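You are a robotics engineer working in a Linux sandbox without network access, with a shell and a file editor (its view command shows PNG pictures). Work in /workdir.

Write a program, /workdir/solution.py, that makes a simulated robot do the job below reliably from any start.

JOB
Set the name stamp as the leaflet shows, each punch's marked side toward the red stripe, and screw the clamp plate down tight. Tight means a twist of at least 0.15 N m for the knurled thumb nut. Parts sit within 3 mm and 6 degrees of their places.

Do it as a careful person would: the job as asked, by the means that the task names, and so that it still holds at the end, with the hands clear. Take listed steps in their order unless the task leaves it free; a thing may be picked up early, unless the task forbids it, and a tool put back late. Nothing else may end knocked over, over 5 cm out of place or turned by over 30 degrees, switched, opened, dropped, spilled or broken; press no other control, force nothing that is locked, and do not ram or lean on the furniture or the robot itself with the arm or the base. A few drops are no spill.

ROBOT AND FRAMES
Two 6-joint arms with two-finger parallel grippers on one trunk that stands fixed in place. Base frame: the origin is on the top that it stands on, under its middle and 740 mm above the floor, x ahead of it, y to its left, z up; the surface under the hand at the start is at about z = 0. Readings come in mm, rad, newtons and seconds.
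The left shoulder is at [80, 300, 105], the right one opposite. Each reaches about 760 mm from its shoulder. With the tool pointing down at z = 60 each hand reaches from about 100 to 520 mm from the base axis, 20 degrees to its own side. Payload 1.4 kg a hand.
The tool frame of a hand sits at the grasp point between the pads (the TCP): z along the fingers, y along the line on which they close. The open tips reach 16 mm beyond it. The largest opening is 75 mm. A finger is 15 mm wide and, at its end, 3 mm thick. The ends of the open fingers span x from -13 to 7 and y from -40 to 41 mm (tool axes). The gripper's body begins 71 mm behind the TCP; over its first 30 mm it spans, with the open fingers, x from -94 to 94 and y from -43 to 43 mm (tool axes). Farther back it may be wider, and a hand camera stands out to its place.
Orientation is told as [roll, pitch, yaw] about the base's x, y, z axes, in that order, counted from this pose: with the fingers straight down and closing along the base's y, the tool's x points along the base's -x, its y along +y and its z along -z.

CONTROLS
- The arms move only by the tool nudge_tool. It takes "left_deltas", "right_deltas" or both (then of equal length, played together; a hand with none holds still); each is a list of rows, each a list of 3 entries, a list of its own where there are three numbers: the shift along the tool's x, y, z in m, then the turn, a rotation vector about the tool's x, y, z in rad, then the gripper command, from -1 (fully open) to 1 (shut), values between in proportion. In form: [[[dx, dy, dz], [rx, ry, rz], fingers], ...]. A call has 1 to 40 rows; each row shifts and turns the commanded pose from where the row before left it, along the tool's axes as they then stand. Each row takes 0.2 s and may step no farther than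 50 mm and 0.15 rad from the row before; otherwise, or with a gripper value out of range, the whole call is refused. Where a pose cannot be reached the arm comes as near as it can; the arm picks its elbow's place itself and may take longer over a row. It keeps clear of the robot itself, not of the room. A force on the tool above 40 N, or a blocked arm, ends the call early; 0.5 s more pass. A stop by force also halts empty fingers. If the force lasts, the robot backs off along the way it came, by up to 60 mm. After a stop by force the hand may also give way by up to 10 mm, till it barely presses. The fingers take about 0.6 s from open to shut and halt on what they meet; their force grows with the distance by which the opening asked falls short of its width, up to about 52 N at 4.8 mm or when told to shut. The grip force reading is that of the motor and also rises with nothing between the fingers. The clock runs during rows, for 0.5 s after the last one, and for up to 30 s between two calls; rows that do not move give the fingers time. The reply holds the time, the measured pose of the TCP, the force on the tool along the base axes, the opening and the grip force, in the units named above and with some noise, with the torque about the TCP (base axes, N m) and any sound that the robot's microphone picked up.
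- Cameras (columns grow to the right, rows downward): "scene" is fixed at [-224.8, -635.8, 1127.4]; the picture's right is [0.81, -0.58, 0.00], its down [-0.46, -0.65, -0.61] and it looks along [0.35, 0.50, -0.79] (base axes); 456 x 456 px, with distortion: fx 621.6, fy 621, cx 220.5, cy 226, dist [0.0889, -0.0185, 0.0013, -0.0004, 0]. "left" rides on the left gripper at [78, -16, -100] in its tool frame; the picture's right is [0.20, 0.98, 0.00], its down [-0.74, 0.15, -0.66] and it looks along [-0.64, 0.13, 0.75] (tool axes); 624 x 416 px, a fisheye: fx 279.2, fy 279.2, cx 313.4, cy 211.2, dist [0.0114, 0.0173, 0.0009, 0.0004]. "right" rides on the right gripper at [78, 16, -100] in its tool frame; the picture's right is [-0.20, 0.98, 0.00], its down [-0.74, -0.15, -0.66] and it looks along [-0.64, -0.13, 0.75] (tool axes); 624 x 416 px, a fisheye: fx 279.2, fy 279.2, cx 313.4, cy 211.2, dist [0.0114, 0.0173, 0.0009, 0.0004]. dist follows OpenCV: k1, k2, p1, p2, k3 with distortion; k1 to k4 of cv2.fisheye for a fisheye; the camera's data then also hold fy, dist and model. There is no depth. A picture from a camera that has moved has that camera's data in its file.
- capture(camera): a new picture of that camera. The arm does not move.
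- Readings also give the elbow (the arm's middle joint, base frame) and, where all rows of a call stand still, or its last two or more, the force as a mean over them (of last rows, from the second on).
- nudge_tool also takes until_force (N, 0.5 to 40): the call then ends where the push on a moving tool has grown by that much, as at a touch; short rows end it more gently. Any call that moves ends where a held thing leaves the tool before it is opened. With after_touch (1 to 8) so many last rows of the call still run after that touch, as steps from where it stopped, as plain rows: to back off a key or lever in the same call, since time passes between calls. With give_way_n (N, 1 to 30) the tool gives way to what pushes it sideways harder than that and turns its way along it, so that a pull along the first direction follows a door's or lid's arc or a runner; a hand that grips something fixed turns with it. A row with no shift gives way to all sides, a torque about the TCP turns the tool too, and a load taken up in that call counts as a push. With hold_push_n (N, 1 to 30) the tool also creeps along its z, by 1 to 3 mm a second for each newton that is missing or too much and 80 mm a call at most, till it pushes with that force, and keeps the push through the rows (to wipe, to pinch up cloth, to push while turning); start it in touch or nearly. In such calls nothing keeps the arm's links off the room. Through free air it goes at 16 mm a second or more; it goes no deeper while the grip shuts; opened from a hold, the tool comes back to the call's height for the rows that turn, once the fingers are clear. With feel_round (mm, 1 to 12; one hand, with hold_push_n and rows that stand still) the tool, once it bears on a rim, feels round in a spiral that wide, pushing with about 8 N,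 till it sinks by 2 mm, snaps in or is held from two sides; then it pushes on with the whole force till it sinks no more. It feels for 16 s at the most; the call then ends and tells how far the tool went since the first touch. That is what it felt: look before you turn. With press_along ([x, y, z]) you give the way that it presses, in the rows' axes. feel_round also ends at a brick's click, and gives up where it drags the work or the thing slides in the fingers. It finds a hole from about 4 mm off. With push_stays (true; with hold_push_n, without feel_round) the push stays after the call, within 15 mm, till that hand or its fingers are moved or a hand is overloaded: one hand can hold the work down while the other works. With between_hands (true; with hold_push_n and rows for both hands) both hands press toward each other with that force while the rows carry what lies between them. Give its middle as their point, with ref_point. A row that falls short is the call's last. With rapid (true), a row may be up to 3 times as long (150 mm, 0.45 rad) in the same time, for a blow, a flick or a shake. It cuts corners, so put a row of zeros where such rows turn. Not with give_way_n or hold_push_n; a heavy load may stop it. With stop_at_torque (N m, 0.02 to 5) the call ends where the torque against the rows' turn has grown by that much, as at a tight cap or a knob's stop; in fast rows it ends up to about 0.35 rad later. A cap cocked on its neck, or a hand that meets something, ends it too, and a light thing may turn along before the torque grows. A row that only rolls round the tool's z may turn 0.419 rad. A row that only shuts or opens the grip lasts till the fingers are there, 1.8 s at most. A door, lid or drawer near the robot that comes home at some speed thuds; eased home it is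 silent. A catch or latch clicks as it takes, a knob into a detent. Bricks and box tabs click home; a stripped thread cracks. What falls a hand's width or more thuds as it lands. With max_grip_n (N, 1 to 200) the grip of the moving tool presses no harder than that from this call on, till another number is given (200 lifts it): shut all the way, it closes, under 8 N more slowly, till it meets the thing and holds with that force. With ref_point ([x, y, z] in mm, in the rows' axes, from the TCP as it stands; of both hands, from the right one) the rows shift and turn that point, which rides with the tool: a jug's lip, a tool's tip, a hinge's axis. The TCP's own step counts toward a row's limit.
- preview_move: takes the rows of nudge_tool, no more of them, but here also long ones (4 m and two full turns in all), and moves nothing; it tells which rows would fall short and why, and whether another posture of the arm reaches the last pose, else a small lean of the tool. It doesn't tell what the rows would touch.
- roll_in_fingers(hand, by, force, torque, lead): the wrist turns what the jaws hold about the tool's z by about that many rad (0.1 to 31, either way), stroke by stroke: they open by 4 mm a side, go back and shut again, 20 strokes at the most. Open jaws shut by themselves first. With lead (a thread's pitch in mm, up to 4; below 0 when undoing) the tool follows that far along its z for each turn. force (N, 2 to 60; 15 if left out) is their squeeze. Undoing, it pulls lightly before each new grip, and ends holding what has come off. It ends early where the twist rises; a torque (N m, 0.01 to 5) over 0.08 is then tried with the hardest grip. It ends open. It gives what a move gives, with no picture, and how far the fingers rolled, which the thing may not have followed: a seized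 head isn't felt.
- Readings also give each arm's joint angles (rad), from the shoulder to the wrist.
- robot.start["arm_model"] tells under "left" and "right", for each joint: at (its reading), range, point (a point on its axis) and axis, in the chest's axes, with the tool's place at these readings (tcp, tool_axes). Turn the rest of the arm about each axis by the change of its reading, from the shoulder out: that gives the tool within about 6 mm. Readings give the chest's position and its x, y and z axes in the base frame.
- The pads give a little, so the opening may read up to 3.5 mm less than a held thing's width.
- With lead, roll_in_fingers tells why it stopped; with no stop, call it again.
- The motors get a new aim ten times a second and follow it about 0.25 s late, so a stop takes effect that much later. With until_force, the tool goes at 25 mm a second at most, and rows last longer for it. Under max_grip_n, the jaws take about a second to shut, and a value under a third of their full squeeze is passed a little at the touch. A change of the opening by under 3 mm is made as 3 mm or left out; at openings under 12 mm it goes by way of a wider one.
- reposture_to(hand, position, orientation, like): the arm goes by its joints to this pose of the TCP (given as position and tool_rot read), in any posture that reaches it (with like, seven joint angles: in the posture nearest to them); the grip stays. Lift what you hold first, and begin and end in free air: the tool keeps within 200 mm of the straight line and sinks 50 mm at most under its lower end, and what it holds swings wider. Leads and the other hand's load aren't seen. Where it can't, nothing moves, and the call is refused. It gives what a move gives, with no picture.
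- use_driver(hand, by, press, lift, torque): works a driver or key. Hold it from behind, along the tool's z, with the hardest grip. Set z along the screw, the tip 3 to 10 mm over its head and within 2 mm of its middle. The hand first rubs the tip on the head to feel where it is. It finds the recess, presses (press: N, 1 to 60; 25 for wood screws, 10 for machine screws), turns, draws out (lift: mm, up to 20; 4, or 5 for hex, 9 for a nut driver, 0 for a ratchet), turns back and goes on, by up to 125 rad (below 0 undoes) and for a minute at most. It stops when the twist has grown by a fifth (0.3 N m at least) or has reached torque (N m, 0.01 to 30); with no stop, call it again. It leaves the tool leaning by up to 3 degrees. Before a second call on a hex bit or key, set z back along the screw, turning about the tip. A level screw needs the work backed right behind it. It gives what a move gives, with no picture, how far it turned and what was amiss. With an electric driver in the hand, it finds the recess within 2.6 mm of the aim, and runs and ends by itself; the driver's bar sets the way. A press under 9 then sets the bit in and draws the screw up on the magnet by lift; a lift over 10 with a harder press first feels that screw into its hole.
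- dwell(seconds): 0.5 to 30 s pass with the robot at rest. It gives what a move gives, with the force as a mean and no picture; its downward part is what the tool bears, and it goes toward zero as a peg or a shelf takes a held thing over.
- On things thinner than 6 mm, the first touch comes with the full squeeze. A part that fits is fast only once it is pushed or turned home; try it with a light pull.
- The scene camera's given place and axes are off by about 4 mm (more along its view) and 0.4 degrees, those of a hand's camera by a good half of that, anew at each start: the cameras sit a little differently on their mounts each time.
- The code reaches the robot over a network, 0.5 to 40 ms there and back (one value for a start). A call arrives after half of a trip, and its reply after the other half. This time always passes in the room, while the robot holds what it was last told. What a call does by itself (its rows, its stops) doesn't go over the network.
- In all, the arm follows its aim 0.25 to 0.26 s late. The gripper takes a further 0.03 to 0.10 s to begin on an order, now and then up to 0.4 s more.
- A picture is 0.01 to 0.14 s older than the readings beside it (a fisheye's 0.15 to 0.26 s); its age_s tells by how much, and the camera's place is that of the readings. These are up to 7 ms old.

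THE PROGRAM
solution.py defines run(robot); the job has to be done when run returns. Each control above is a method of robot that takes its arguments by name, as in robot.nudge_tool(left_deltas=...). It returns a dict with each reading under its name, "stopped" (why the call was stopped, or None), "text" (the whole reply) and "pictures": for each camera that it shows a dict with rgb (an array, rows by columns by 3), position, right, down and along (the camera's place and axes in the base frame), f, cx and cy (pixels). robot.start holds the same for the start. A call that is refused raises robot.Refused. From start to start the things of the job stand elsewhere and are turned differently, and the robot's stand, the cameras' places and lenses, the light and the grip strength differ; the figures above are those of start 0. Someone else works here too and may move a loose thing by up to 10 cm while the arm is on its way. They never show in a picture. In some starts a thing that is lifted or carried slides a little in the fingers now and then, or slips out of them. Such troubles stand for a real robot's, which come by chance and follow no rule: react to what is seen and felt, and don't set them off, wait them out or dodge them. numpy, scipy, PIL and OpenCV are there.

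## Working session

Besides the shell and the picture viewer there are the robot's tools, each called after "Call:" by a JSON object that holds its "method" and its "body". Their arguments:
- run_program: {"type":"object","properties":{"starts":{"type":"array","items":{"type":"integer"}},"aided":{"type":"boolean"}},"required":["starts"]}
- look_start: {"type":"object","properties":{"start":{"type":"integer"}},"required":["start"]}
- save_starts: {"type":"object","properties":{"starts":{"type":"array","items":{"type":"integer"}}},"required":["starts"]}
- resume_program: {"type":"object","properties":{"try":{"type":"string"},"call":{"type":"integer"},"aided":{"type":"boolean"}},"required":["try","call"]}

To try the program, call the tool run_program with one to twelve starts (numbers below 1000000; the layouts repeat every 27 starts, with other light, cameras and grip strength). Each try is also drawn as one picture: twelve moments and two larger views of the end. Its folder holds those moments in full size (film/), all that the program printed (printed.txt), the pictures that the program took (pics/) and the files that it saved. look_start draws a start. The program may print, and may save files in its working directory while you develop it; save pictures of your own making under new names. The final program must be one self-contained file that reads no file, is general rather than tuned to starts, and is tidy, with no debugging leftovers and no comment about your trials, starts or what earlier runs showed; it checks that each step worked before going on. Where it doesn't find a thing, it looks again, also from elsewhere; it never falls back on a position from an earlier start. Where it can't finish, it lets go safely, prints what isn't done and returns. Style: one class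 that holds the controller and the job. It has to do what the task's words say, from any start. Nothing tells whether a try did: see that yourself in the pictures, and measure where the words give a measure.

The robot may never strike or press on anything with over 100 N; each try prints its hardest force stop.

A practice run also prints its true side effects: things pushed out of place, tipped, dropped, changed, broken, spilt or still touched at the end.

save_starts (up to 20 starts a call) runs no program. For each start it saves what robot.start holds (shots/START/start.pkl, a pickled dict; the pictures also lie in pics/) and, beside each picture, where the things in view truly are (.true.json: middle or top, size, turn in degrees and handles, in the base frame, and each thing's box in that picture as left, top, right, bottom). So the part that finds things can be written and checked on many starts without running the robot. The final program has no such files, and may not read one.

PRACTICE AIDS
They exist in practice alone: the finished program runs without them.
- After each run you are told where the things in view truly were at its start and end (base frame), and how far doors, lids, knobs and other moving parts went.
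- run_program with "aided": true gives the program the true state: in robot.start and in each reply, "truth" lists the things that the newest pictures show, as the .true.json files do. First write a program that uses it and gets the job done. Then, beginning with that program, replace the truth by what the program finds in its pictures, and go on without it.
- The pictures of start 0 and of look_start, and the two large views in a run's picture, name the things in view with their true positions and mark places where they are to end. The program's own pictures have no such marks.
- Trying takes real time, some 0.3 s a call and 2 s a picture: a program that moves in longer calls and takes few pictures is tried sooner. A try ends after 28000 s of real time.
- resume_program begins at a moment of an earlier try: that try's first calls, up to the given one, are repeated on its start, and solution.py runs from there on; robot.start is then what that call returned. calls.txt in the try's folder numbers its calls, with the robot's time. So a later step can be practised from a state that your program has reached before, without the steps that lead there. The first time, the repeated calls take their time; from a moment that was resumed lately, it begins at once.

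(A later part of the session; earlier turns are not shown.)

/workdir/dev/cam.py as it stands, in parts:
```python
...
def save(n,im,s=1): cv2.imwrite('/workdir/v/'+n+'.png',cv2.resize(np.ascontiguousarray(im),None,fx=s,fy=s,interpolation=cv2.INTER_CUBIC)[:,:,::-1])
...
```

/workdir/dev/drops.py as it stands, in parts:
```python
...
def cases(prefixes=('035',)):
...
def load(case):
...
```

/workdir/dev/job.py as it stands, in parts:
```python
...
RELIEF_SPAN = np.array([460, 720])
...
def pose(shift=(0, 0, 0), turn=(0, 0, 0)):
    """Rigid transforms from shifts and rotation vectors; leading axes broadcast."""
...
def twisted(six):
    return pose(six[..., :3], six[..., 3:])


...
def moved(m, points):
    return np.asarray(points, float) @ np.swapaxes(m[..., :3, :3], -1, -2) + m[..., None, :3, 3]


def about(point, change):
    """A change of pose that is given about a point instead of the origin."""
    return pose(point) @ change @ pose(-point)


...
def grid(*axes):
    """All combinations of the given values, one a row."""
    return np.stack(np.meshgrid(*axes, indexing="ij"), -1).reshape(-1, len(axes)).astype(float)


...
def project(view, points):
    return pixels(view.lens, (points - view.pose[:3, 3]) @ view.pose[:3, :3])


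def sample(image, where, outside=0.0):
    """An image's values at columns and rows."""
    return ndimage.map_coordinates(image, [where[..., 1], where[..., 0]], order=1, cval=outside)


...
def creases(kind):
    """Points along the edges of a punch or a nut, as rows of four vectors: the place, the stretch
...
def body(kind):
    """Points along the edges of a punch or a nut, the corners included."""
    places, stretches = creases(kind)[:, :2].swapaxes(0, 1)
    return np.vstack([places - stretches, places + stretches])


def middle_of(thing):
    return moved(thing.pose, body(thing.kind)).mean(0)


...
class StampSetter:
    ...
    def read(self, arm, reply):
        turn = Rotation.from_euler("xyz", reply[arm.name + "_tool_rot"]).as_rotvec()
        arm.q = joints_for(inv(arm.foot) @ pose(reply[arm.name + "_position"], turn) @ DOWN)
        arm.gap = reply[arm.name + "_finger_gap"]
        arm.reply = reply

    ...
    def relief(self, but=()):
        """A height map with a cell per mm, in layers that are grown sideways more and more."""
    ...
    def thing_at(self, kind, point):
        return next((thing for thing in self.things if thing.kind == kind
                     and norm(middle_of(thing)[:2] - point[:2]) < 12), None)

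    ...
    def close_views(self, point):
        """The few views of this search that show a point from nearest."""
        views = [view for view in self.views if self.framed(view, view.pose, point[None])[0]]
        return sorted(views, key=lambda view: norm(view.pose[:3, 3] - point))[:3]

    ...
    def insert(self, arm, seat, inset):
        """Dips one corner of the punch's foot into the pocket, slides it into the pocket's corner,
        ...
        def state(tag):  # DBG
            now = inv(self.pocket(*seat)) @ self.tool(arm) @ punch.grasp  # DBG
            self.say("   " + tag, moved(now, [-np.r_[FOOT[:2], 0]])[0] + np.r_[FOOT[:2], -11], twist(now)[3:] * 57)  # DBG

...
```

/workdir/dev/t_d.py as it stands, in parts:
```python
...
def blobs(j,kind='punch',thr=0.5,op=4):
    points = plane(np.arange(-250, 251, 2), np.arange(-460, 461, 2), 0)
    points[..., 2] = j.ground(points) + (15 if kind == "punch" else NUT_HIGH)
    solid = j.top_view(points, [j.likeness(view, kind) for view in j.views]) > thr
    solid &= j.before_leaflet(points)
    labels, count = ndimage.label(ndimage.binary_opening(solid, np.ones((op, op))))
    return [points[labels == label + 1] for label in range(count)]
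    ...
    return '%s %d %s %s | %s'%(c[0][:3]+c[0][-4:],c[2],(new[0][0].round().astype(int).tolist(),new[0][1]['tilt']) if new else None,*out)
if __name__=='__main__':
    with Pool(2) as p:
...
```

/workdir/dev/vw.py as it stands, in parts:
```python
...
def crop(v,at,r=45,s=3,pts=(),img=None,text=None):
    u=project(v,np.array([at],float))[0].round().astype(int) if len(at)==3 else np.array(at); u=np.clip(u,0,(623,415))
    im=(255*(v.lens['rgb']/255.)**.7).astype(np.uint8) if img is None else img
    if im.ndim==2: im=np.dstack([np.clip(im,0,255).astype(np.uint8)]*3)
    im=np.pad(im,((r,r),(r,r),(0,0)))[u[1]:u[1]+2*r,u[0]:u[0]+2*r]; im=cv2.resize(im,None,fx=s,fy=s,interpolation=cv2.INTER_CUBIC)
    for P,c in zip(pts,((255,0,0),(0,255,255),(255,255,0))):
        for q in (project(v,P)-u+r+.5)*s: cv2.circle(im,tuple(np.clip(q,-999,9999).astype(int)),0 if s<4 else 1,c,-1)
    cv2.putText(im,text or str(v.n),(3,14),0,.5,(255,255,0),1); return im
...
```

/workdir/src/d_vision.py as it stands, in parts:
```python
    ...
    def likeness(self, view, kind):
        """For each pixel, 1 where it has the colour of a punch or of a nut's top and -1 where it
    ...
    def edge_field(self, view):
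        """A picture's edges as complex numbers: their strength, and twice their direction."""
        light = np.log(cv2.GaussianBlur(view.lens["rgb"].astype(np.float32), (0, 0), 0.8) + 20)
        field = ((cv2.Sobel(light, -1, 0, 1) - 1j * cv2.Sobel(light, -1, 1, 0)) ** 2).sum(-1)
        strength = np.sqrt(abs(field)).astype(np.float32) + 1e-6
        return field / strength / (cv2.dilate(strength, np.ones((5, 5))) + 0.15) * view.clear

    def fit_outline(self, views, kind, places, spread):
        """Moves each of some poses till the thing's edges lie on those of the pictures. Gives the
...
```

```bash
cd /workdir && cat > dev/t_e.py <<'EOF'
import sys; sys.path.insert(0,'dev')
from drops import *
from t_d import blobs
from multiprocessing import Pool
import time
def fit_fill(j,views,kind,places,spread,w):
    self=j
    rows, fields = creases(kind), [self.edge_field(view) for view in views]
    fills=[self.likeness(v,kind) for v in views]
    points, stretches, normals = rows[:, 0], rows[:, 1], rows[:, 2:]
    inner=(0.75*points+0.25*points.mean(0))[::2]
    for scale in (1, 1, 0.7, 0.5, 0.35, 0.25, 0.2, 0.15, 0.1):
        steps = self.random.normal(size=(len(places), max(12, 150 // len(places)), 6))
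        steps[:, 0] = 0
        middles = moved(places, points).mean(1, keepdims=True)
        tried = about(middles, twisted(steps * scale * spread)) @ places[:, None]
        scores, total, filled = 0, 0, 0
        for view, field, fill in zip(views, fields, fills):
            sight = moved(inv(places), view.pose[None, :3, 3]) - points
            facing = (sight[:, :, None] * normals).sum(-1).max(-1) > 0.1 * norm(sight, axis=-1)
            start, end = (project(view, moved(places, points + step)) for step in (0, stretches))
            along = ((end - start) @ (1, 1j) + 1e-6)[:, None]
            weights = facing[:, None] * abs(along)
            weights /= weights.sum(-1, keepdims=True)
            at = project(view, moved(tried, points))
            field = ndimage.gaussian_filter(field, max(3 * scale - 0.9, 0))
            scores += (weights * sample(field, at) * (abs(along) / along) ** 2).real.sum(-1)
            total += np.maximum((weights * sample(view.clear, at)).sum(-1), 0.8)
            filled += sample(fill,project(view,moved(tried,inner))).mean(-1)/len(views)
        edge=scores/total
        scores = edge+w*filled
        kept = len(places) if scale > 0.6 else max(8, len(places) // 2)
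        order = np.argsort(-scores.max(1))[:kept]
        b=scores[order].argmax(1)
        places, matches,e,f = tried[order, b], scores[order].max(1),edge[order,b],filled[order,b]
    return places, matches,e,f
HARD={('114',502),('135',409),('136',312),('140',246),('147',391),('151',143),('151',401),('156',321),('156',434),('158',579),('159',671),('t23',410),('135',218),('rt1',130)}
def one(c):
    j,lost,new=load(c)
    bs=[b for b in blobs(j,thr=.3,op=3) if norm(b.mean(0)[:2]-new[0][0][:2])<14]
    p=max(bs,key=len).mean(0); views=j.close_views(p); t0=time.time()
    turns=pose(turn=Rotation.random(200,random_state=1).as_rotvec())
    starts=pose(p-5*Z)@turns@pose(-15*Z)
    out=[]
    for w in (0.5,):
        pl,m,e,f=fit_fill(j,views,'punch',starts,np.array((3,3,4,.3,.3,.3)),w)
        pl,m,e,f=fit_fill(j,views,'punch',pl,np.array((2,2,2,.2,.2,.2)),w)
        c0=moved(pl[0],[15.5*Z])[0]
        out.append('e %.2f f %.2f err %s tilt %.0f'%(e[0],f[0],(c0-new[0][0]).round(),np.degrees(np.arccos(pl[0][2,2]))))
    tiles=[crop(v,c0,45,2,pts=[moved(pl[0],body('punch'))],text='%s %d'%(c[0][-3:],v.n)) for v in (views*3)[:3]]
    return '%s %d views %d true tilt %s | %s | %.1fs'%(c[0][:3]+c[0][-4:],c[2],len(views),new[0][1]['tilt'],' | '.join(out),time.time()-t0),tiles
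if __name__=='__main__':
    T=[]
    with Pool(2) as p:
        for r,t in p.imap(one,[c for c in cases(['035','031','021']) if (c[0][-3:],c[2]) in HARD]): print(r,flush=True); T+=t
    cam.save('a',cam.grid(T,9))
EOF
OMP_NUM_THREADS=1 timeout 570 python3 dev/t_e.py
```

```text
021art1 130 views 3 true tilt 69 | e 0.45 f 0.83 err [ 0. -1.  1.] tilt 70 | 1.5s
021rt23 410 views 2 true tilt 90 | e 0.53 f 0.85 err [-1. -0. -1.] tilt 89 | 0.9s
031t114 502 views 3 true tilt 30 | e 0.39 f 0.26 err [ 0.  0. -1.] tilt 28 | 1.9s
035t135 218 views 3 true tilt 100 | e 0.44 f 0.82 err [1. 0. 2.] tilt 99 | 1.2s
035t135 409 views 3 true tilt 137 | e 0.43 f 0.71 err [-1.  0.  0.] tilt 142 | 1.2s
035t136 312 views 3 true tilt 90 | e 0.49 f 0.91 err [-0. -0. -1.] tilt 87 | 1.2s
035t140 246 views 2 true tilt 90 | e 0.49 f 1.00 err [-1.  3. -5.] tilt 170 | 1.3s
035t147 391 views 2 true tilt 23 | e 0.35 f 0.47 err [1. 5. 4.] tilt 12 | 0.8s
035t151 143 views 3 true tilt 22 | e 0.36 f 0.81 err [ -0.   3. -18.] tilt 163 | 1.2s
035t151 401 views 3 true tilt 90 | e 0.44 f 0.94 err [ 0. -0. -0.] tilt 91 | 1.2s
035t156 321 views 3 true tilt 90 | e 0.57 f 0.91 err [-0. -0. -1.] tilt 86 | 1.3s
035t156 434 views 1 true tilt 26 | e 0.54 f 0.71 err [ 1.  6. -2.] tilt 5 | 0.5s
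035t158 579 views 3 true tilt 72 | e 0.42 f 0.71 err [ 1. -1. -0.] tilt 76 | 1.2s
035t159 671 views 2 true tilt 59 | e 0.29 f 0.36 err [-4. -1. -4.] tilt 99 | 0.8s
```

View /workdir/v/a.png

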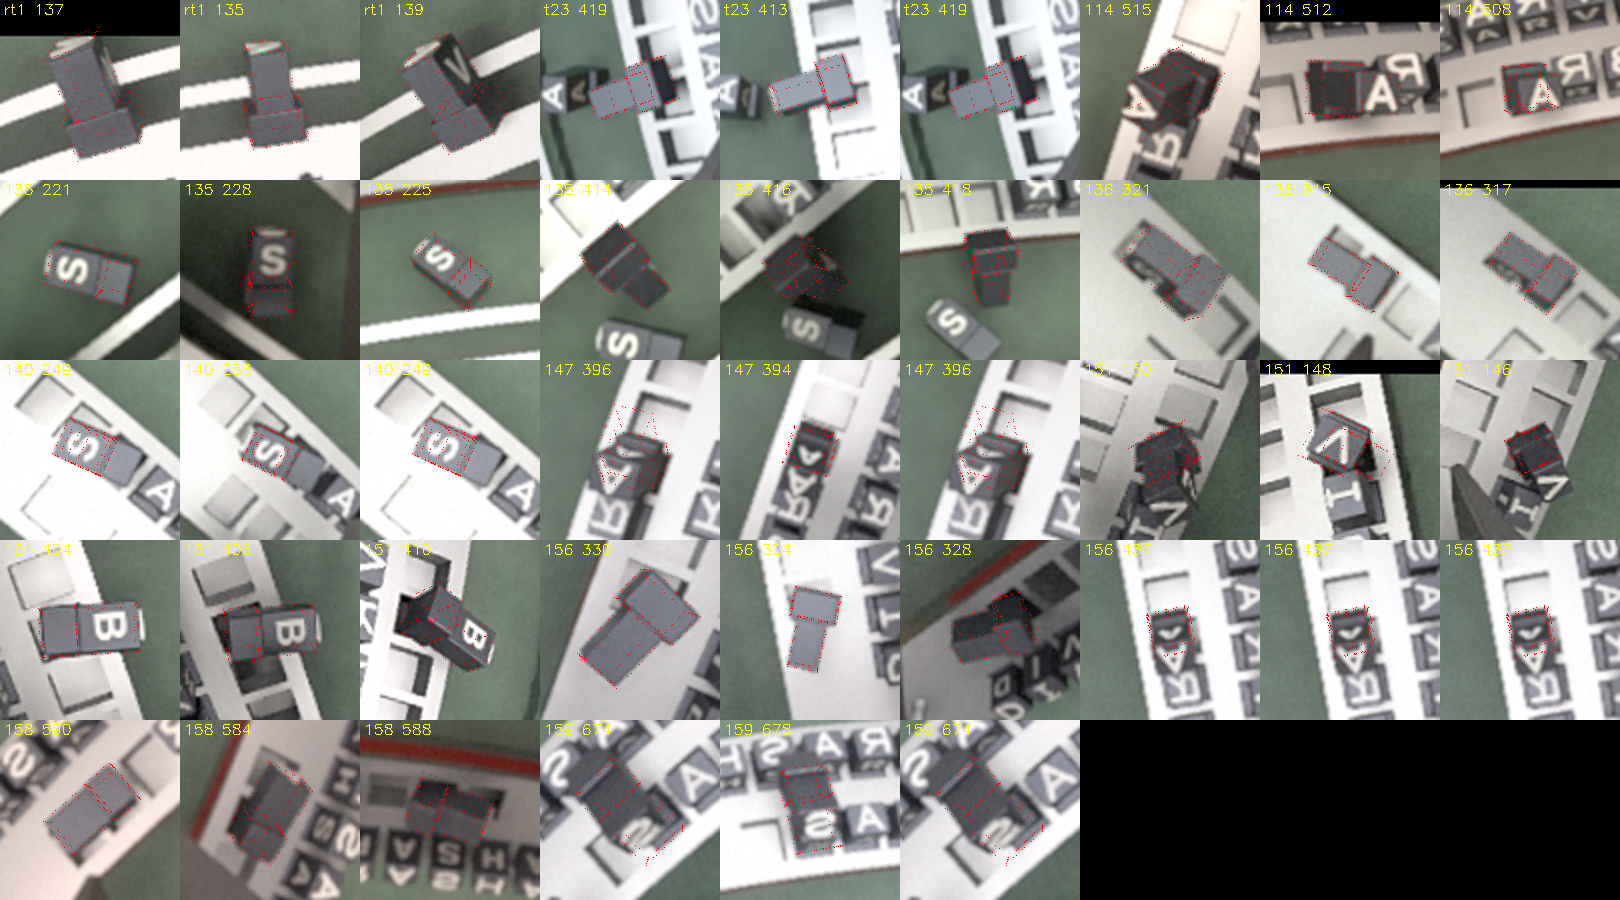

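```bash
cd /workdir && cat > dev/t_f.py <<'EOF'
import sys; sys.path.insert(0,'dev')
from drops import *
from t_d import blobs
from t_e import HARD
from multiprocessing import Pool
import time
def filled(self,fills,views,relief,kind,places):
    points=creases(kind)[::2,0]
    points=moved(places,0.75*points+0.25*points.mean(0))
    like=np.array([sample(fill,project(view,points)) for view,fill in zip(views,fills)])
    cells=(points[...,:2]+RELIEF_SPAN).astype(int)
    like[:,points[...,2]<relief[cells[...,0],cells[...,1],0]-4]=-1
    return like.mean((0,-1))/np.maximum(abs(like).mean((0,-1)),0.6)
def one(c):
    j,lost,new=load(c)
    bs=[b for b in blobs(j,thr=.3,op=3) if norm(b.mean(0)[:2]-new[0][0][:2])<14]
    p=max(bs,key=len).mean(0); views=j.close_views(p); t0=time.time()
    fills=[j.likeness(v,'punch') for v in views]; relief=j.relief()
    F=lambda pl: filled(j,fills,views,relief,'punch',pl)
    N=20000
    starts=pose(p+j.random.normal(size=(N,3))*5,Rotation.random(N,j.random).as_rotvec())@pose(-15*Z)
    starts=starts[np.argsort(-F(starts))[:96]]
    res=[j.fit_outline(views,'punch',s,np.array((2,2,2,.2,.2,.2))) for s in np.split(starts,6)]
    pl=np.vstack([r[0] for r in res]); e=np.concatenate([r[1] for r in res]); f=F(pl)
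    b=np.argmax(e+0.5*f)
    c0=moved(pl[b],[15.5*Z])[0]
    out='e %.2f f %.2f err %s tilt %.0f'%(e[b],f[b],(c0-new[0][0]).round(),np.degrees(np.arccos(pl[b][2,2])))
    tiles=[crop(v,c0,45,2,pts=[moved(pl[b],body('punch'))],text='%s %d'%(c[0][-3:],v.n)) for v in (views*3)[:3]]
    return '%s %d views %d true tilt %s | %s | %.1fs'%(c[0][:3]+c[0][-4:],c[2],len(views),new[0][1]['tilt'],out,time.time()-t0),tiles
if __name__=='__main__':
    T=[]
    with Pool(2) as p:
        for r,t in p.imap(one,[c for c in cases(['035','031','021']) if (c[0][-3:],c[2]) in HARD]): print(r,flush=True); T+=t
    cam.save('a',cam.grid(T,9))
EOF
OMP_NUM_THREADS=1 timeout 570 python3 dev/t_f.py
```

```text
021art1 130 views 3 true tilt 69 | e 0.45 f 0.85 err [ 0. -0.  0.] tilt 69 | 1.9s
021rt23 410 views 2 true tilt 90 | e 0.52 f 1.00 err [-1.  0. -2.] tilt 89 | 1.4s
031t114 502 views 3 true tilt 30 | e 0.38 f 0.48 err [ 1. -0. -2.] tilt 29 | 2.0s
035t135 218 views 3 true tilt 100 | e 0.48 f 0.83 err [1. 0. 1.] tilt 96 | 1.7s
035t135 409 views 3 true tilt 137 | e 0.40 f 0.84 err [-1.  0.  1.] tilt 141 | 1.7s
035t136 312 views 3 true tilt 90 | e 0.45 f 0.94 err [ 1.  1. -1.] tilt 82 | 1.8s
035t140 246 views 2 true tilt 90 | e 0.47 f 1.00 err [-0.  0. -0.] tilt 100 | 1.2s
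035t147 391 views 2 true tilt 23 | e 0.28 f 0.64 err [-0.  4.  0.] tilt 162 | 1.8s
035t151 143 views 3 true tilt 22 | e 0.33 f 0.89 err [-0.  0. -2.] tilt 21 | 2.0s
035t151 401 views 3 true tilt 90 | e 0.44 f 0.99 err [ 0. -1.  0.] tilt 91 | 1.6s
035t156 321 views 3 true tilt 90 | e 0.55 f 1.00 err [-0.  0. -0.] tilt 87 | 1.8s
035t156 434 views 1 true tilt 26 | e 0.40 f 0.79 err [ 0.  5. -1.] tilt 163 | 0.7s
035t158 579 views 3 true tilt 72 | e 0.40 f 0.97 err [ 1. -1. -0.] tilt 81 | 1.6s
035t159 671 views 2 true tilt 59 | e 0.36 f 0.31 err [ 2. -0. -0.] tilt 58 | 1.3s
```

```bash
cd /workdir && cat > dev/t_g.py <<'EOF'
import sys; sys.path.insert(0,'dev')
from drops import *
from t_d import blobs
from multiprocessing import Pool
def one(run):
    L=open(f'/workdir/runs/{run}/log.txt').read().split('\n')
    end=next(int(m.split()[0]) for m in L if ' strays punch' in m)
    j=state(run,0)
    allv=[view(j,c) for c in j.rec if c<=end]
    j.views=allv[6:]
    odd=[t for t in j.things if not t.letter]
    j.things=[t for t in j.things if t.letter]
    out=[]
    for kind in ('punch','nut'):
      for thr,op in ((0.5,4),(0.3,3)):
        bs=blobs(j,kind,thr,op)
        if kind=='nut' and thr==.5 and op==4 or True:
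            ts=[t for t in odd if t.kind==kind]
            hit=[[len(b) for b in bs if norm(b.mean(0)[:2]-middle_of(t)[:2])<12] for t in ts]
            false=[(*b.mean(0)[:2].round().astype(int).tolist(),len(b)) for b in bs if len(b)>12 and not j.thing_at(kind,b.mean(0)) and not any(norm(b.mean(0)[:2]-middle_of(t)[:2])<12 for t in ts)]
            out.append('%s%s false %s'%(kind[0],hit,false))
      j.things+= [t for t in odd if t.kind==kind]
    return run+' '+' | '.join(out)
if __name__=='__main__':
    runs=[d.split('/')[-1] for p in sys.argv[1:] for d in sorted(glob.glob('/workdir/runs/%s_start*'%p))]
    with Pool(2) as p:
        for r in p.imap(one,runs): print(r,flush=True)
EOF
ls runs/030_start*/ | head -40; OMP_NUM_THREADS=1 timeout 570 python3 dev/t_g.py 026 030 031 035
```

```text
runs/030_start104/:
calls.txt
ck_00_0.pkl
ck_01_57.pkl
ck_02_76.pkl
ck_03_96.pkl
ck_04_113.pkl
ck_05_131.pkl
ck_06_163.pkl
ck_07_191.pkl
ck_08_229.pkl
ck_09_261.pkl
ck_10_295.pkl
ck_11_315.pkl
ck_12_349.pkl
ck_13_380.pkl
ck_14_412.pkl
ck_15_442.pkl
ck_16_519.pkl
ck_17_596.pkl
film
film.png
leads.pkl
log.txt
pics
printed.txt
solution.py
views.pkl

runs/030_start107/:
calls.txt
ck_00_0.pkl
ck_01_55.pkl
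ck_02_80.pkl
ck_03_102.pkl
ck_04_136.pkl
ck_05_171.pkl
ck_06_189.pkl
ck_07_216.pkl
ck_08_237.pkl
026_start48 p[] false [(-247, 281, 40), (-247, 375, 16), (-138, -207, 28), (-115, -309, 16), (-34, -122, 30), (-19, -227, 44), (-18, -274, 32), (-19, -180, 28), (119, 107, 16), (140, 56, 23)] | p[] false [(-247, -322, 50), (-248, -192, 66), (-247, 278, 72), (-247, 311, 15), (-248, 394, 84), (-138, -207, 40), (-137, 36, 52), (-111, -309, 47), (-33, -122, 39), (-20, -275, 45), (-19, -228, 58), (-20, -181, 45), (63, 164, 18), (117, 104, 43), (144, 58, 50)] | n[] false [(121, -2, 150), (130, -157, 151)] | n[] false [(121, -2, 157), (130, -157, 156)]
026_start56 p[] false [(-247, -395, 24), (-182, 143, 40)] | p[] false [(-247, -396, 88), (-248, 180, 21), (-248, 310, 21), (-181, 143, 45), (-140, -114, 15), (-132, 287, 18), (-119, -321, 38), (149, 189, 35)] | n[] false [(74, 173, 142), (118, -145, 143)] | n[] false [(74, 172, 159), (118, -146, 154)]
026_start57 p[] false [(-13, 212, 26)] | p[] false [(-248, -171, 18), (-248, 385, 39), (-247, 413, 44), (-84, -216, 22), (-16, -180, 26), (-12, 211, 40), (7, 306, 30), (93, 67, 20), (121, -120, 18), (145, 145, 22)] | n[] false [(132, -36, 147), (160, 220, 163)] | n[] false [(132, -36, 156), (160, 220, 220)]
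026_start58 p[] false [(-179, -36, 89), (-114, -158, 25), (-23, -178, 20), (17, -159, 16)] | p[] false [(-247, -419, 15), (-248, -306, 21), (-179, -36, 95), (-113, -158, 36), (-20, -178, 51), (18, -159, 19), (103, 89, 22), (112, -5, 43), (137, 35, 22)] | n[] false [(143, -65, 161), (153, -147, 171)] | n[] false [(143, -65, 166), (152, -147, 210)]
026_start60 p[] false [(-198, -83, 73), (-191, -252, 86), (-66, 403, 88), (85, 167, 16)] | p[] false [(-198, -83, 73), (-191, -253, 87), (-66, 403, 91), (-25, -228, 18), (-23, -182, 18), (85, 167, 50), (95, 19, 14), (108, -91, 37), (129, 74, 30)] | n[] false [(108, -133, 144)] | n[] false [(108, -133, 153)]
026_start68 p[] false [(-220, -359, 324), (-227, -232, 92), (-219, -213, 16), (-199, 128, 77), (-189, -179, 83), (-191, -104, 65), (-186, 190, 25), (-19, -275, 46), (81, 189, 31), (129, -127, 16)] | p[] false [(-219, -356, 441), (-225, -230, 167), (-227, -259, 15), (-222, 364, 71), (-200, 129, 90), (-190, -179, 93), (-192, -104, 73), (-186, 191, 38), (-20, -276, 64), (-17, -227, 36), (-17, -177, 21), (82, 190, 42), (124, 208, 33), (131, -125, 47)] | n[] false [(134, -200, 141), (146, 140, 139)] | n[] false [(133, -200, 152), (146, 137, 172)]
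026_start71 p[] false [(-226, 279, 360), (93, -139, 38)] | p[] false [(-226, 281, 435), (-235, -319, 22), (-233, -329, 15), (-213, 412, 18), (-19, -230, 41), (-18, -180, 25), (93, -139, 44), (102, 99, 21)] | n[] false [(75, -191, 76), (164, 147, 139)] | n[] false [(75, -191, 86), (164, 147, 144)]
026_start72 p[] false [(-238, 385, 20), (-229, -236, 272), (-217, 360, 336), (-16, -348, 58)] | p[] false [(-243, 259, 14), (-216, 358, 536), (-239, -352, 17), (-228, -238, 335), (-230, 255, 18), (-211, 224, 46), (-179, 24, 18), (-157, -25, 49), (-106, -148, 15), (-16, -348, 61), (101, 232, 43), (107, 192, 41)] | n[] false [(16, 228, 111), (164, 20, 135)] | n[] false [(16, 228, 114), (164, 20, 149)]
026_start73 p[] false [(-220, 338, 527), (-208, 444, 273), (-186, 38, 35), (-14, -277, 28), (95, 67, 16)] | p[] false [(-213, 441, 442), (-221, 340, 670), (-236, -150, 21), (-218, -134, 19), (-187, 37, 44), (-118, -331, 28), (-19, -226, 56), (-19, -178, 24), (-15, -277, 34), (-6, 157, 38), (95, 66, 19)] | n[] false [(139, 117, 150), (152, -135, 182)] | n[] false [(139, 117, 156), (153, -135, 204)]
030_start104 p[] false [(-247, 277, 56), (-137, -320, 36), (-83, 313, 16), (-19, -229, 53), (-19, -277, 43), (-22, -181, 20), (25, 209, 16), (156, 90, 24), (161, -227, 34)] | p[] false [(-247, 278, 65), (-248, 302, 21), (-248, 393, 96), (-180, 2, 30), (-140, -322, 65), (-81, 312, 32), (-61, -307, 40), (-20, -277, 55), (-19, -228, 67), (-20, -178, 55), (21, 213, 45), (81, -132, 55), (94, -48, 35), (156, 90, 46), (160, -226, 40)] | n[] false [(120, 228, 151), (131, -110, 150)] | n[] false [(121, 226, 169), (131, -110, 154)]
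030_start107 p[] false [(-240, 363, 113), (-229, -243, 133), (-226, 232, 272), (-92, -399, 61), (87, 241, 36)] | p[] false [(-239, 360, 189), (-230, -242, 228), (-223, 237, 429), (-215, 344, 42), (-92, -399, 69), (-91, -285, 15), (-79, -278, 18), (-24, -276, 15), (87, 241, 45), (149, -199, 28)] | n[] false [(99, 201, 141), (110, 20, 141)] | n[] false [(98, 201, 161), (110, 20, 145)]
030_start81 p[] false [(-247, -362, 72), (-119, -333, 31), (-109, 224, 20), (-20, -275, 39), (-19, -227, 45), (-22, -182, 24), (154, -276, 107)] | p[] false [(-247, -359, 108), (-247, -265, 23), (-247, -237, 42), (-247, -218, 19), (-247, 224, 39), (-248, 344, 63), (-173, -49, 15), (-123, -335, 66), (-110, 225, 39), (-20, -274, 57), (-20, -181, 50), (-19, -228, 60), (-2, 154, 23), (95, 14, 23), (96, 100, 22), (131, -9, 25), (154, -276, 111)] | n[] false [(121, -143, 148), (142, 32, 148)] | n[] false [(121, -143, 151), (143, 31, 162)]
030_start82 p[] false [(-222, -334, 576), (-220, 257, 292), (-214, -451, 123), (-201, -422, 50), (95, -210, 28)] | p[] false [(-223, -336, 730), (-221, 258, 361), (-238, 158, 21), (-218, 139, 110), (-210, -441, 239), (-139, -83, 26), (-58, 360, 20), (97, -211, 52)] | n[] false [(108, -37, 135), (133, 173, 140)] | n[] false [(108, -37, 150), (133, 173, 154)]
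030_start86 p[] false [(83, 13, 16), (152, 229, 36)] | p[] false [(-146, -140, 21), (-74, -350, 46), (-25, -180, 16), (59, 195, 15), (82, 12, 28), (152, 228, 49)] | n[] false [(119, -89, 147), (134, 36, 140)] | n[] false [(119, -90, 164), (133, 36, 168)]
030_start88 p[] false [(69, -197, 24)] | p[] false [(70, -198, 37), (105, 225, 15)] | n[] false [(74, -196, 24), (94, -125, 136), (108, 122, 142)] | n[] false [(75, -196, 27), (94, -126, 157), (107, 123, 155)]
030_start93 p[] false [(-219, -297, 417), (-222, -412, 63), (-152, -210, 33), (-143, -249, 40), (-66, -333, 28), (-20, -277, 20), (-18, -226, 35), (-18, -175, 20), (16, -214, 41), (89, -53, 16), (137, 109, 32), (145, 233, 16)] | p[] false [(-219, -294, 597), (-219, -410, 210), (-205, -378, 24), (-177, -21, 15), (-151, -210, 63), (-142, -248, 55), (-142, 40, 23), (-65, -334, 46), (-19, -226, 71), (-20, -278, 41), (-20, -179, 56), (16, -214, 41), (89, -52, 20), (104, 25, 20), (138, 109, 47), (148, 234, 50)] | n[] false [(107, 169, 149), (130, -73, 134)] | n[] false [(107, 168, 157), (130, -74, 146)]
030_start96 p[] false [(-179, -328, 87), (-121, -259, 16), (-112, -355, 20)] | p[] false [(-248, -409, 24), (-248, -381, 36), (-179, -327, 88), (-119, -260, 39), (-108, -355, 46), (-15, -177, 22), (112, 166, 23)] | n[] false [(91, 74, 134), (98, -28, 139)] | n[] false [(91, 74, 142), (98, -28, 148)]
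030_start97 p[] false [(-247, -405, 16), (-247, -383, 32)] | p[] false [(-247, -396, 125), (-248, -308, 21), (-247, -276, 59), (-248, 292, 101), (-174, 48, 24), (-27, 139, 14), (-14, -228, 21), (82, 190, 29), (117, 69, 15)] | n[] false [(76, 187, 138), (143, -199, 151)] | n[] false [(76, 187, 147), (143, -200, 153)]
031_start108 p[] false [(-33, 99, 16)] | p[] false [(-116, -332, 22), (-32, 100, 22), (-2, 155, 34), (54, 197, 20), (94, 101, 19), (94, 14, 15), (141, -280, 22)] | n[] false [(122, -143, 154), (143, 32, 150)] | n[] false [(121, -143, 162), (142, 32, 158)]
031_start109 p[] false [(-221, -339, 528), (-219, 255, 538), (-229, 141, 173), (-212, 126, 24), (-199, -427, 16), (102, -209, 20)] | p[] false [(-220, -339, 622), (-219, 256, 651), (-224, 141, 344), (-199, -437, 111), (-56, 361, 26), (-23, -230, 25), (-19, -178, 60), (-21, -282, 17), (93, 124, 41), (102, -209, 33)] | n[] false [(108, -36, 145), (132, 173, 148)] | n[] false [(108, -36, 148), (132, 173, 150)]
031_start110 p[] false [(-247, 182, 20), (-182, 143, 41)] | p[] false [(-248, -278, 27), (-247, 181, 45), (-248, 316, 27), (-183, 144, 51), (149, 189, 16)] | n[] false [(74, 172, 141), (118, -145, 152)] | n[] false [(73, 172, 147), (118, -146, 160)]
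031_start111 p[] false [(-247, 275, 56)] | p[] false [(-247, 274, 67), (-248, 303, 30), (-248, 385, 30), (-169, 180, 23), (-19, -280, 35), (-18, -229, 27), (-14, 212, 29), (59, -183, 35), (94, 22, 26)] | n[] false [(132, -36, 141), (160, 220, 162)] | n[] false [(132, -36, 143), (160, 220, 220)]
031_start112 p[] false [(-247, 192, 20), (-177, -36, 81)] | p[] false [(-247, -415, 51), (-248, -375, 39), (-246, 185, 58), (-179, -36, 95), (-117, -157, 14), (-24, -181, 18), (-13, -179, 14), (100, 90, 23)] | n[] false [(143, -64, 150), (153, -147, 184)] | n[] false [(143, -64, 151), (153, -148, 204)]
031_start114 p[] false [(-198, -83, 72), (-191, -252, 86), (-66, 402, 85), (83, 165, 16)] | p[] false [(-198, -83, 72), (-191, -253, 87), (-65, 402, 98), (85, 168, 44), (128, 73, 23)] | n[] false [(109, -133, 155)] | n[] false [(108, -133, 162)]
031_start122 p[] false [(-229, -235, 228), (-240, 346, 24), (-227, 235, 67), (-231, 371, 24), (-212, -356, 307), (-210, 349, 45), (-198, 129, 76), (-190, -179, 91), (-192, -104, 66), (-187, 191, 50)] | p[] false [(-242, 349, 44), (-227, -234, 338), (-216, -355, 547), (-226, 237, 192), (-231, 371, 34), (-209, 345, 109), (-210, -205, 21), (-199, 129, 87), (-190, -178, 97), (-193, -104, 74), (-187, 191, 62), (-127, -245, 15), (-21, -277, 41), (-13, -227, 15), (126, -130, 24)] | n[] false [(133, -200, 146), (146, 139, 150)] | n[] false [(133, -200, 151), (147, 139, 162)]
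031_start125 p[] false [(-247, 309, 16), (-224, 288, 518), (-237, 412, 93), (-220, -314, 320), (-224, -189, 450), (-210, 416, 24), (-207, -203, 16), (98, 100, 25)] | p[] false [(-225, 290, 735), (-236, 410, 181), (-220, -312, 436), (-223, -190, 574), (-214, 415, 78), (-142, 1, 18), (-101, -307, 16), (-77, -362, 17), (91, -142, 26), (99, 140, 33), (100, 99, 41), (133, 289, 15), (149, -197, 47)] | n[] false [(77, -194, 122), (163, 146, 149)] | n[] false [(76, -195, 134), (153, -203, 15), (163, 146, 164)]
035_start135 p[] false [(147, -276, 53)] | p[] false [(-248, 222, 21), (-29, 98, 37), (-25, -229, 16), (-19, -180, 48), (-13, -277, 15), (148, -277, 65)] | n[] false [(122, -143, 151), (142, 32, 149)] | n[] false [(122, -143, 158), (142, 32, 165)]
035_start136 p[] false [(-232, 271, 145), (-225, -322, 190), (-217, 251, 16), (-206, -454, 32), (89, 125, 16)] | p[] false [(-226, 260, 398), (-233, -451, 64), (-238, 129, 26), (-239, 143, 15), (-225, -323, 253), (-210, -447, 99), (-52, 359, 18), (-24, -76, 22), (89, 127, 22), (102, -207, 32), (104, 18, 24)] | n[] false [(108, -37, 137), (132, 173, 146)] | n[] false [(107, -37, 153), (132, 173, 155)]
035_start140 p[] false [(83, 10, 20)] | p[] false [(-159, -12, 38), (-85, -223, 14), (-20, -279, 37), (54, 200, 35), (84, 9, 37)] | n[] false [(120, -90, 141), (134, 37, 149)] | n[] false [(119, -90, 145), (133, 37, 154)]
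035_start142 p[] false [(-228, -234, 257), (-229, 227, 116)] | p[] false [(-229, 228, 218), (-227, -236, 333), (-60, -63, 24), (58, 166, 15)] | n[] false [(93, -126, 163), (107, 123, 156)] | n[] false [(93, -126, 169), (107, 123, 160)]
035_start147 p[] false [(-241, -307, 16), (-233, -278, 73), (-222, 315, 345), (-220, 190, 24), (-150, -207, 20), (-67, -329, 16), (147, 235, 16)] | p[] false [(-230, -290, 347), (-221, 310, 439), (-238, 211, 17), (-232, 172, 23), (-219, 194, 95), (-152, -210, 51), (-142, -250, 33), (-66, -330, 29), (-20, -179, 28), (16, -211, 18), (139, 109, 37), (147, 234, 38)] | n[] false [(106, 169, 151), (130, -73, 141)] | n[] false [(107, 169, 155), (130, -73, 147)]
035_start151 p[] false [(-19, -230, 42), (-19, -180, 28), (119, 71, 31), (123, -331, 57)] | p[] false [(-248, 279, 24), (-248, 310, 15), (-171, 47, 33), (-29, 141, 20), (-19, -230, 50), (-19, -181, 40), (119, 72, 43), (116, 141, 33), (123, -332, 62), (147, -31, 15)] | n[] false [(76, 187, 138), (143, -200, 147)] | n[] false [(75, 186, 142), (143, -200, 152)]
035_start156 p[] false [(-115, -310, 20), (-37, -123, 16), (-20, -230, 33), (-20, -277, 20), (-21, -180, 20)] | p[] false [(-144, 34, 15), (-112, -310, 42), (-33, -122, 38), (-19, -277, 58), (-19, -229, 66), (-19, -180, 44), (57, 156, 18), (141, 57, 21)] | n[] false [(121, -2, 148), (130, -157, 151)] | n[] false [(121, -2, 152), (130, -157, 155)]
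035_start158 p[] false [(-246, 296, 148), (-247, 413, 48), (-81, 310, 55), (-20, -279, 20), (19, 214, 39), (157, -226, 39)] | p[] false [(-247, -213, 28), (-246, 295, 170), (-248, 373, 27), (-247, 407, 90), (-81, 311, 70), (-21, -277, 47), (-24, -176, 15), (-13, -228, 26), (19, 213, 45), (82, -132, 41), (157, -226, 49)] | n[] false [(120, 228, 145), (131, -110, 155)] | n[] false [(119, 228, 150), (131, -110, 158)]
035_start159 p[] false [(-150, -299, 20), (-16, -277, 20), (137, 225, 16)] | p[] false [(-248, 276, 15), (-248, 379, 36), (-248, 409, 18), (-177, 115, 36), (-151, -299, 29), (-154, -19, 18), (-120, 322, 24), (-20, -277, 51), (-24, -230, 28), (88, -20, 37), (103, -95, 15), (138, 224, 40)] | n[] false [(-20, 182, 115), (55, -170, 138)] | n[] false [(-20, 182, 134), (55, -170, 140)]
```

```bash
cd /workdir && sed -i 's/j=state(run,0)/j=state(run,1)/' dev/t_g.py && OMP_NUM_THREADS=1 timeout 570 python3 dev/t_g.py 026 030 031 035 | sed 's/false //g; s/_start//'
```

```text
02648 p[] [] | p[] [] | n[[150], [152]] [] | n[[157], [156]] []
02656 p[[40]] [] | p[[45]] [] | n[[137], [151]] [] | n[[146], [157]] []
02657 p[[74]] [] | p[[80]] [] | n[[147], [159]] [] | n[[156], [168]] []
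02658 p[[86], [67]] [] | p[[95], [71]] [] | n[[161], [171]] [] | n[[166], [210]] []
02660 p[[86], [55], [89]] [] | p[[87], [73], [100]] [] | n[[144], [144]] [] | n[[156], [153]] []
02668 p[[77], [78], [65], [35]] [] | p[[90], [85], [73], [43]] [] | n[[141], [139]] [] | n[[152], [172]] []
02671 p[] [] | p[] [] | n[[129], [141]] [] | n[[134], [144]] []
02672 p[] [] | p[] [] | n[[141]] [(164, 20, 135)] | n[[152]] [(164, 20, 149), (234, -212, 24)]
02673 p[[35]] [] | p[[44]] [] | n[[150], [178]] [] | n[[156], [196]] []
030104 p[] [] | p[] [(-248, 416, 33)] | n[[146], [150]] [] | n[[163], [154]] []
030107 p[[61]] [] | p[[69]] [] | n[[150], [138]] [] | n[[155], [144]] []
03081 p[] [] | p[] [] | n[[140], [148]] [] | n[[153], [162]] []
03082 p[] [] | p[] [] | n[[134], [146]] [] | n[[153], [155]] []
03086 p[] [] | p[] [] | n[[147], [141]] [] | n[[164], [172]] []
03088 p[] [] | p[] [] | n[[135], [144]] [] | n[[158], [154]] []
03093 p[] [] | p[] [] | n[[143], [134]] [] | n[[156], [146]] []
03096 p[[87]] [] | p[[88]] [] | n[[135], [139]] [] | n[[145], [143]] []
03097 p[] [] | p[] [] | n[[144], [152]] [] | n[[162], [153]] [(192, -243, 18)]
031108 p[] [] | p[] [] | n[[154], [150]] [] | n[[162], [158]] []
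031109 p[] [] | p[] [] | n[[145], [145]] [] | n[[148], [152]] [(243, 190, 24)]
031110 p[[41]] [] | p[[51]] [] | n[[143], [154]] [] | n[[151], [160]] []
031111 p[[66]] [] | p[[66]] [] | n[[141], [159]] [] | n[[143], [168]] [(188, 104, 21)]
031112 p[[81], [69]] [] | p[[95], [72]] [] | n[[150], [184]] [] | n[[151], [204]] []
031114 p[[70], [86], [89]] [] | p[[75], [87], [100]] [] | n[[160], [155]] [] | n[[170], [162]] [(236, 197, 66)]
031122 p[[76], [79], [64], [50]] [] | p[[87], [87], [70], [56]] [] | n[[148], [150]] [] | n[[161], [162]] []
031125 p[] [] | p[] [] | n[[143]] [(164, 147, 140)] | n[[158]] [(164, 147, 158)]
035135 p[] [] | p[] [] | n[[151], [154]] [] | n[[158], [163]] []
035136 p[] [] | p[] [] | n[[137], [139]] [] | n[[153], [147]] []
035140 p[] [] | p[] [] | n[[143], [146]] [] | n[[147], [154]] []
035142 p[] [] | p[] [] | n[[163], [158]] [] | n[[169], [160]] []
035147 p[] [] | p[] [] | n[[151], [141]] [] | n[[169], [147]] []
035151 p[] [] | p[] [] | n[[156], [147]] [] | n[[170], [151]] []
035156 p[] [] | p[] [] | n[[148], [151]] [] | n[[153], [154]] []
035158 p[] [] | p[] [] | n[[143], [155]] [] | n[[147], [158]] [(238, 213, 50), (239, -213, 50)]
035159 p[] [] | p[] [] | n[[120], [130]] [] | n[[135], [139]] []
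```

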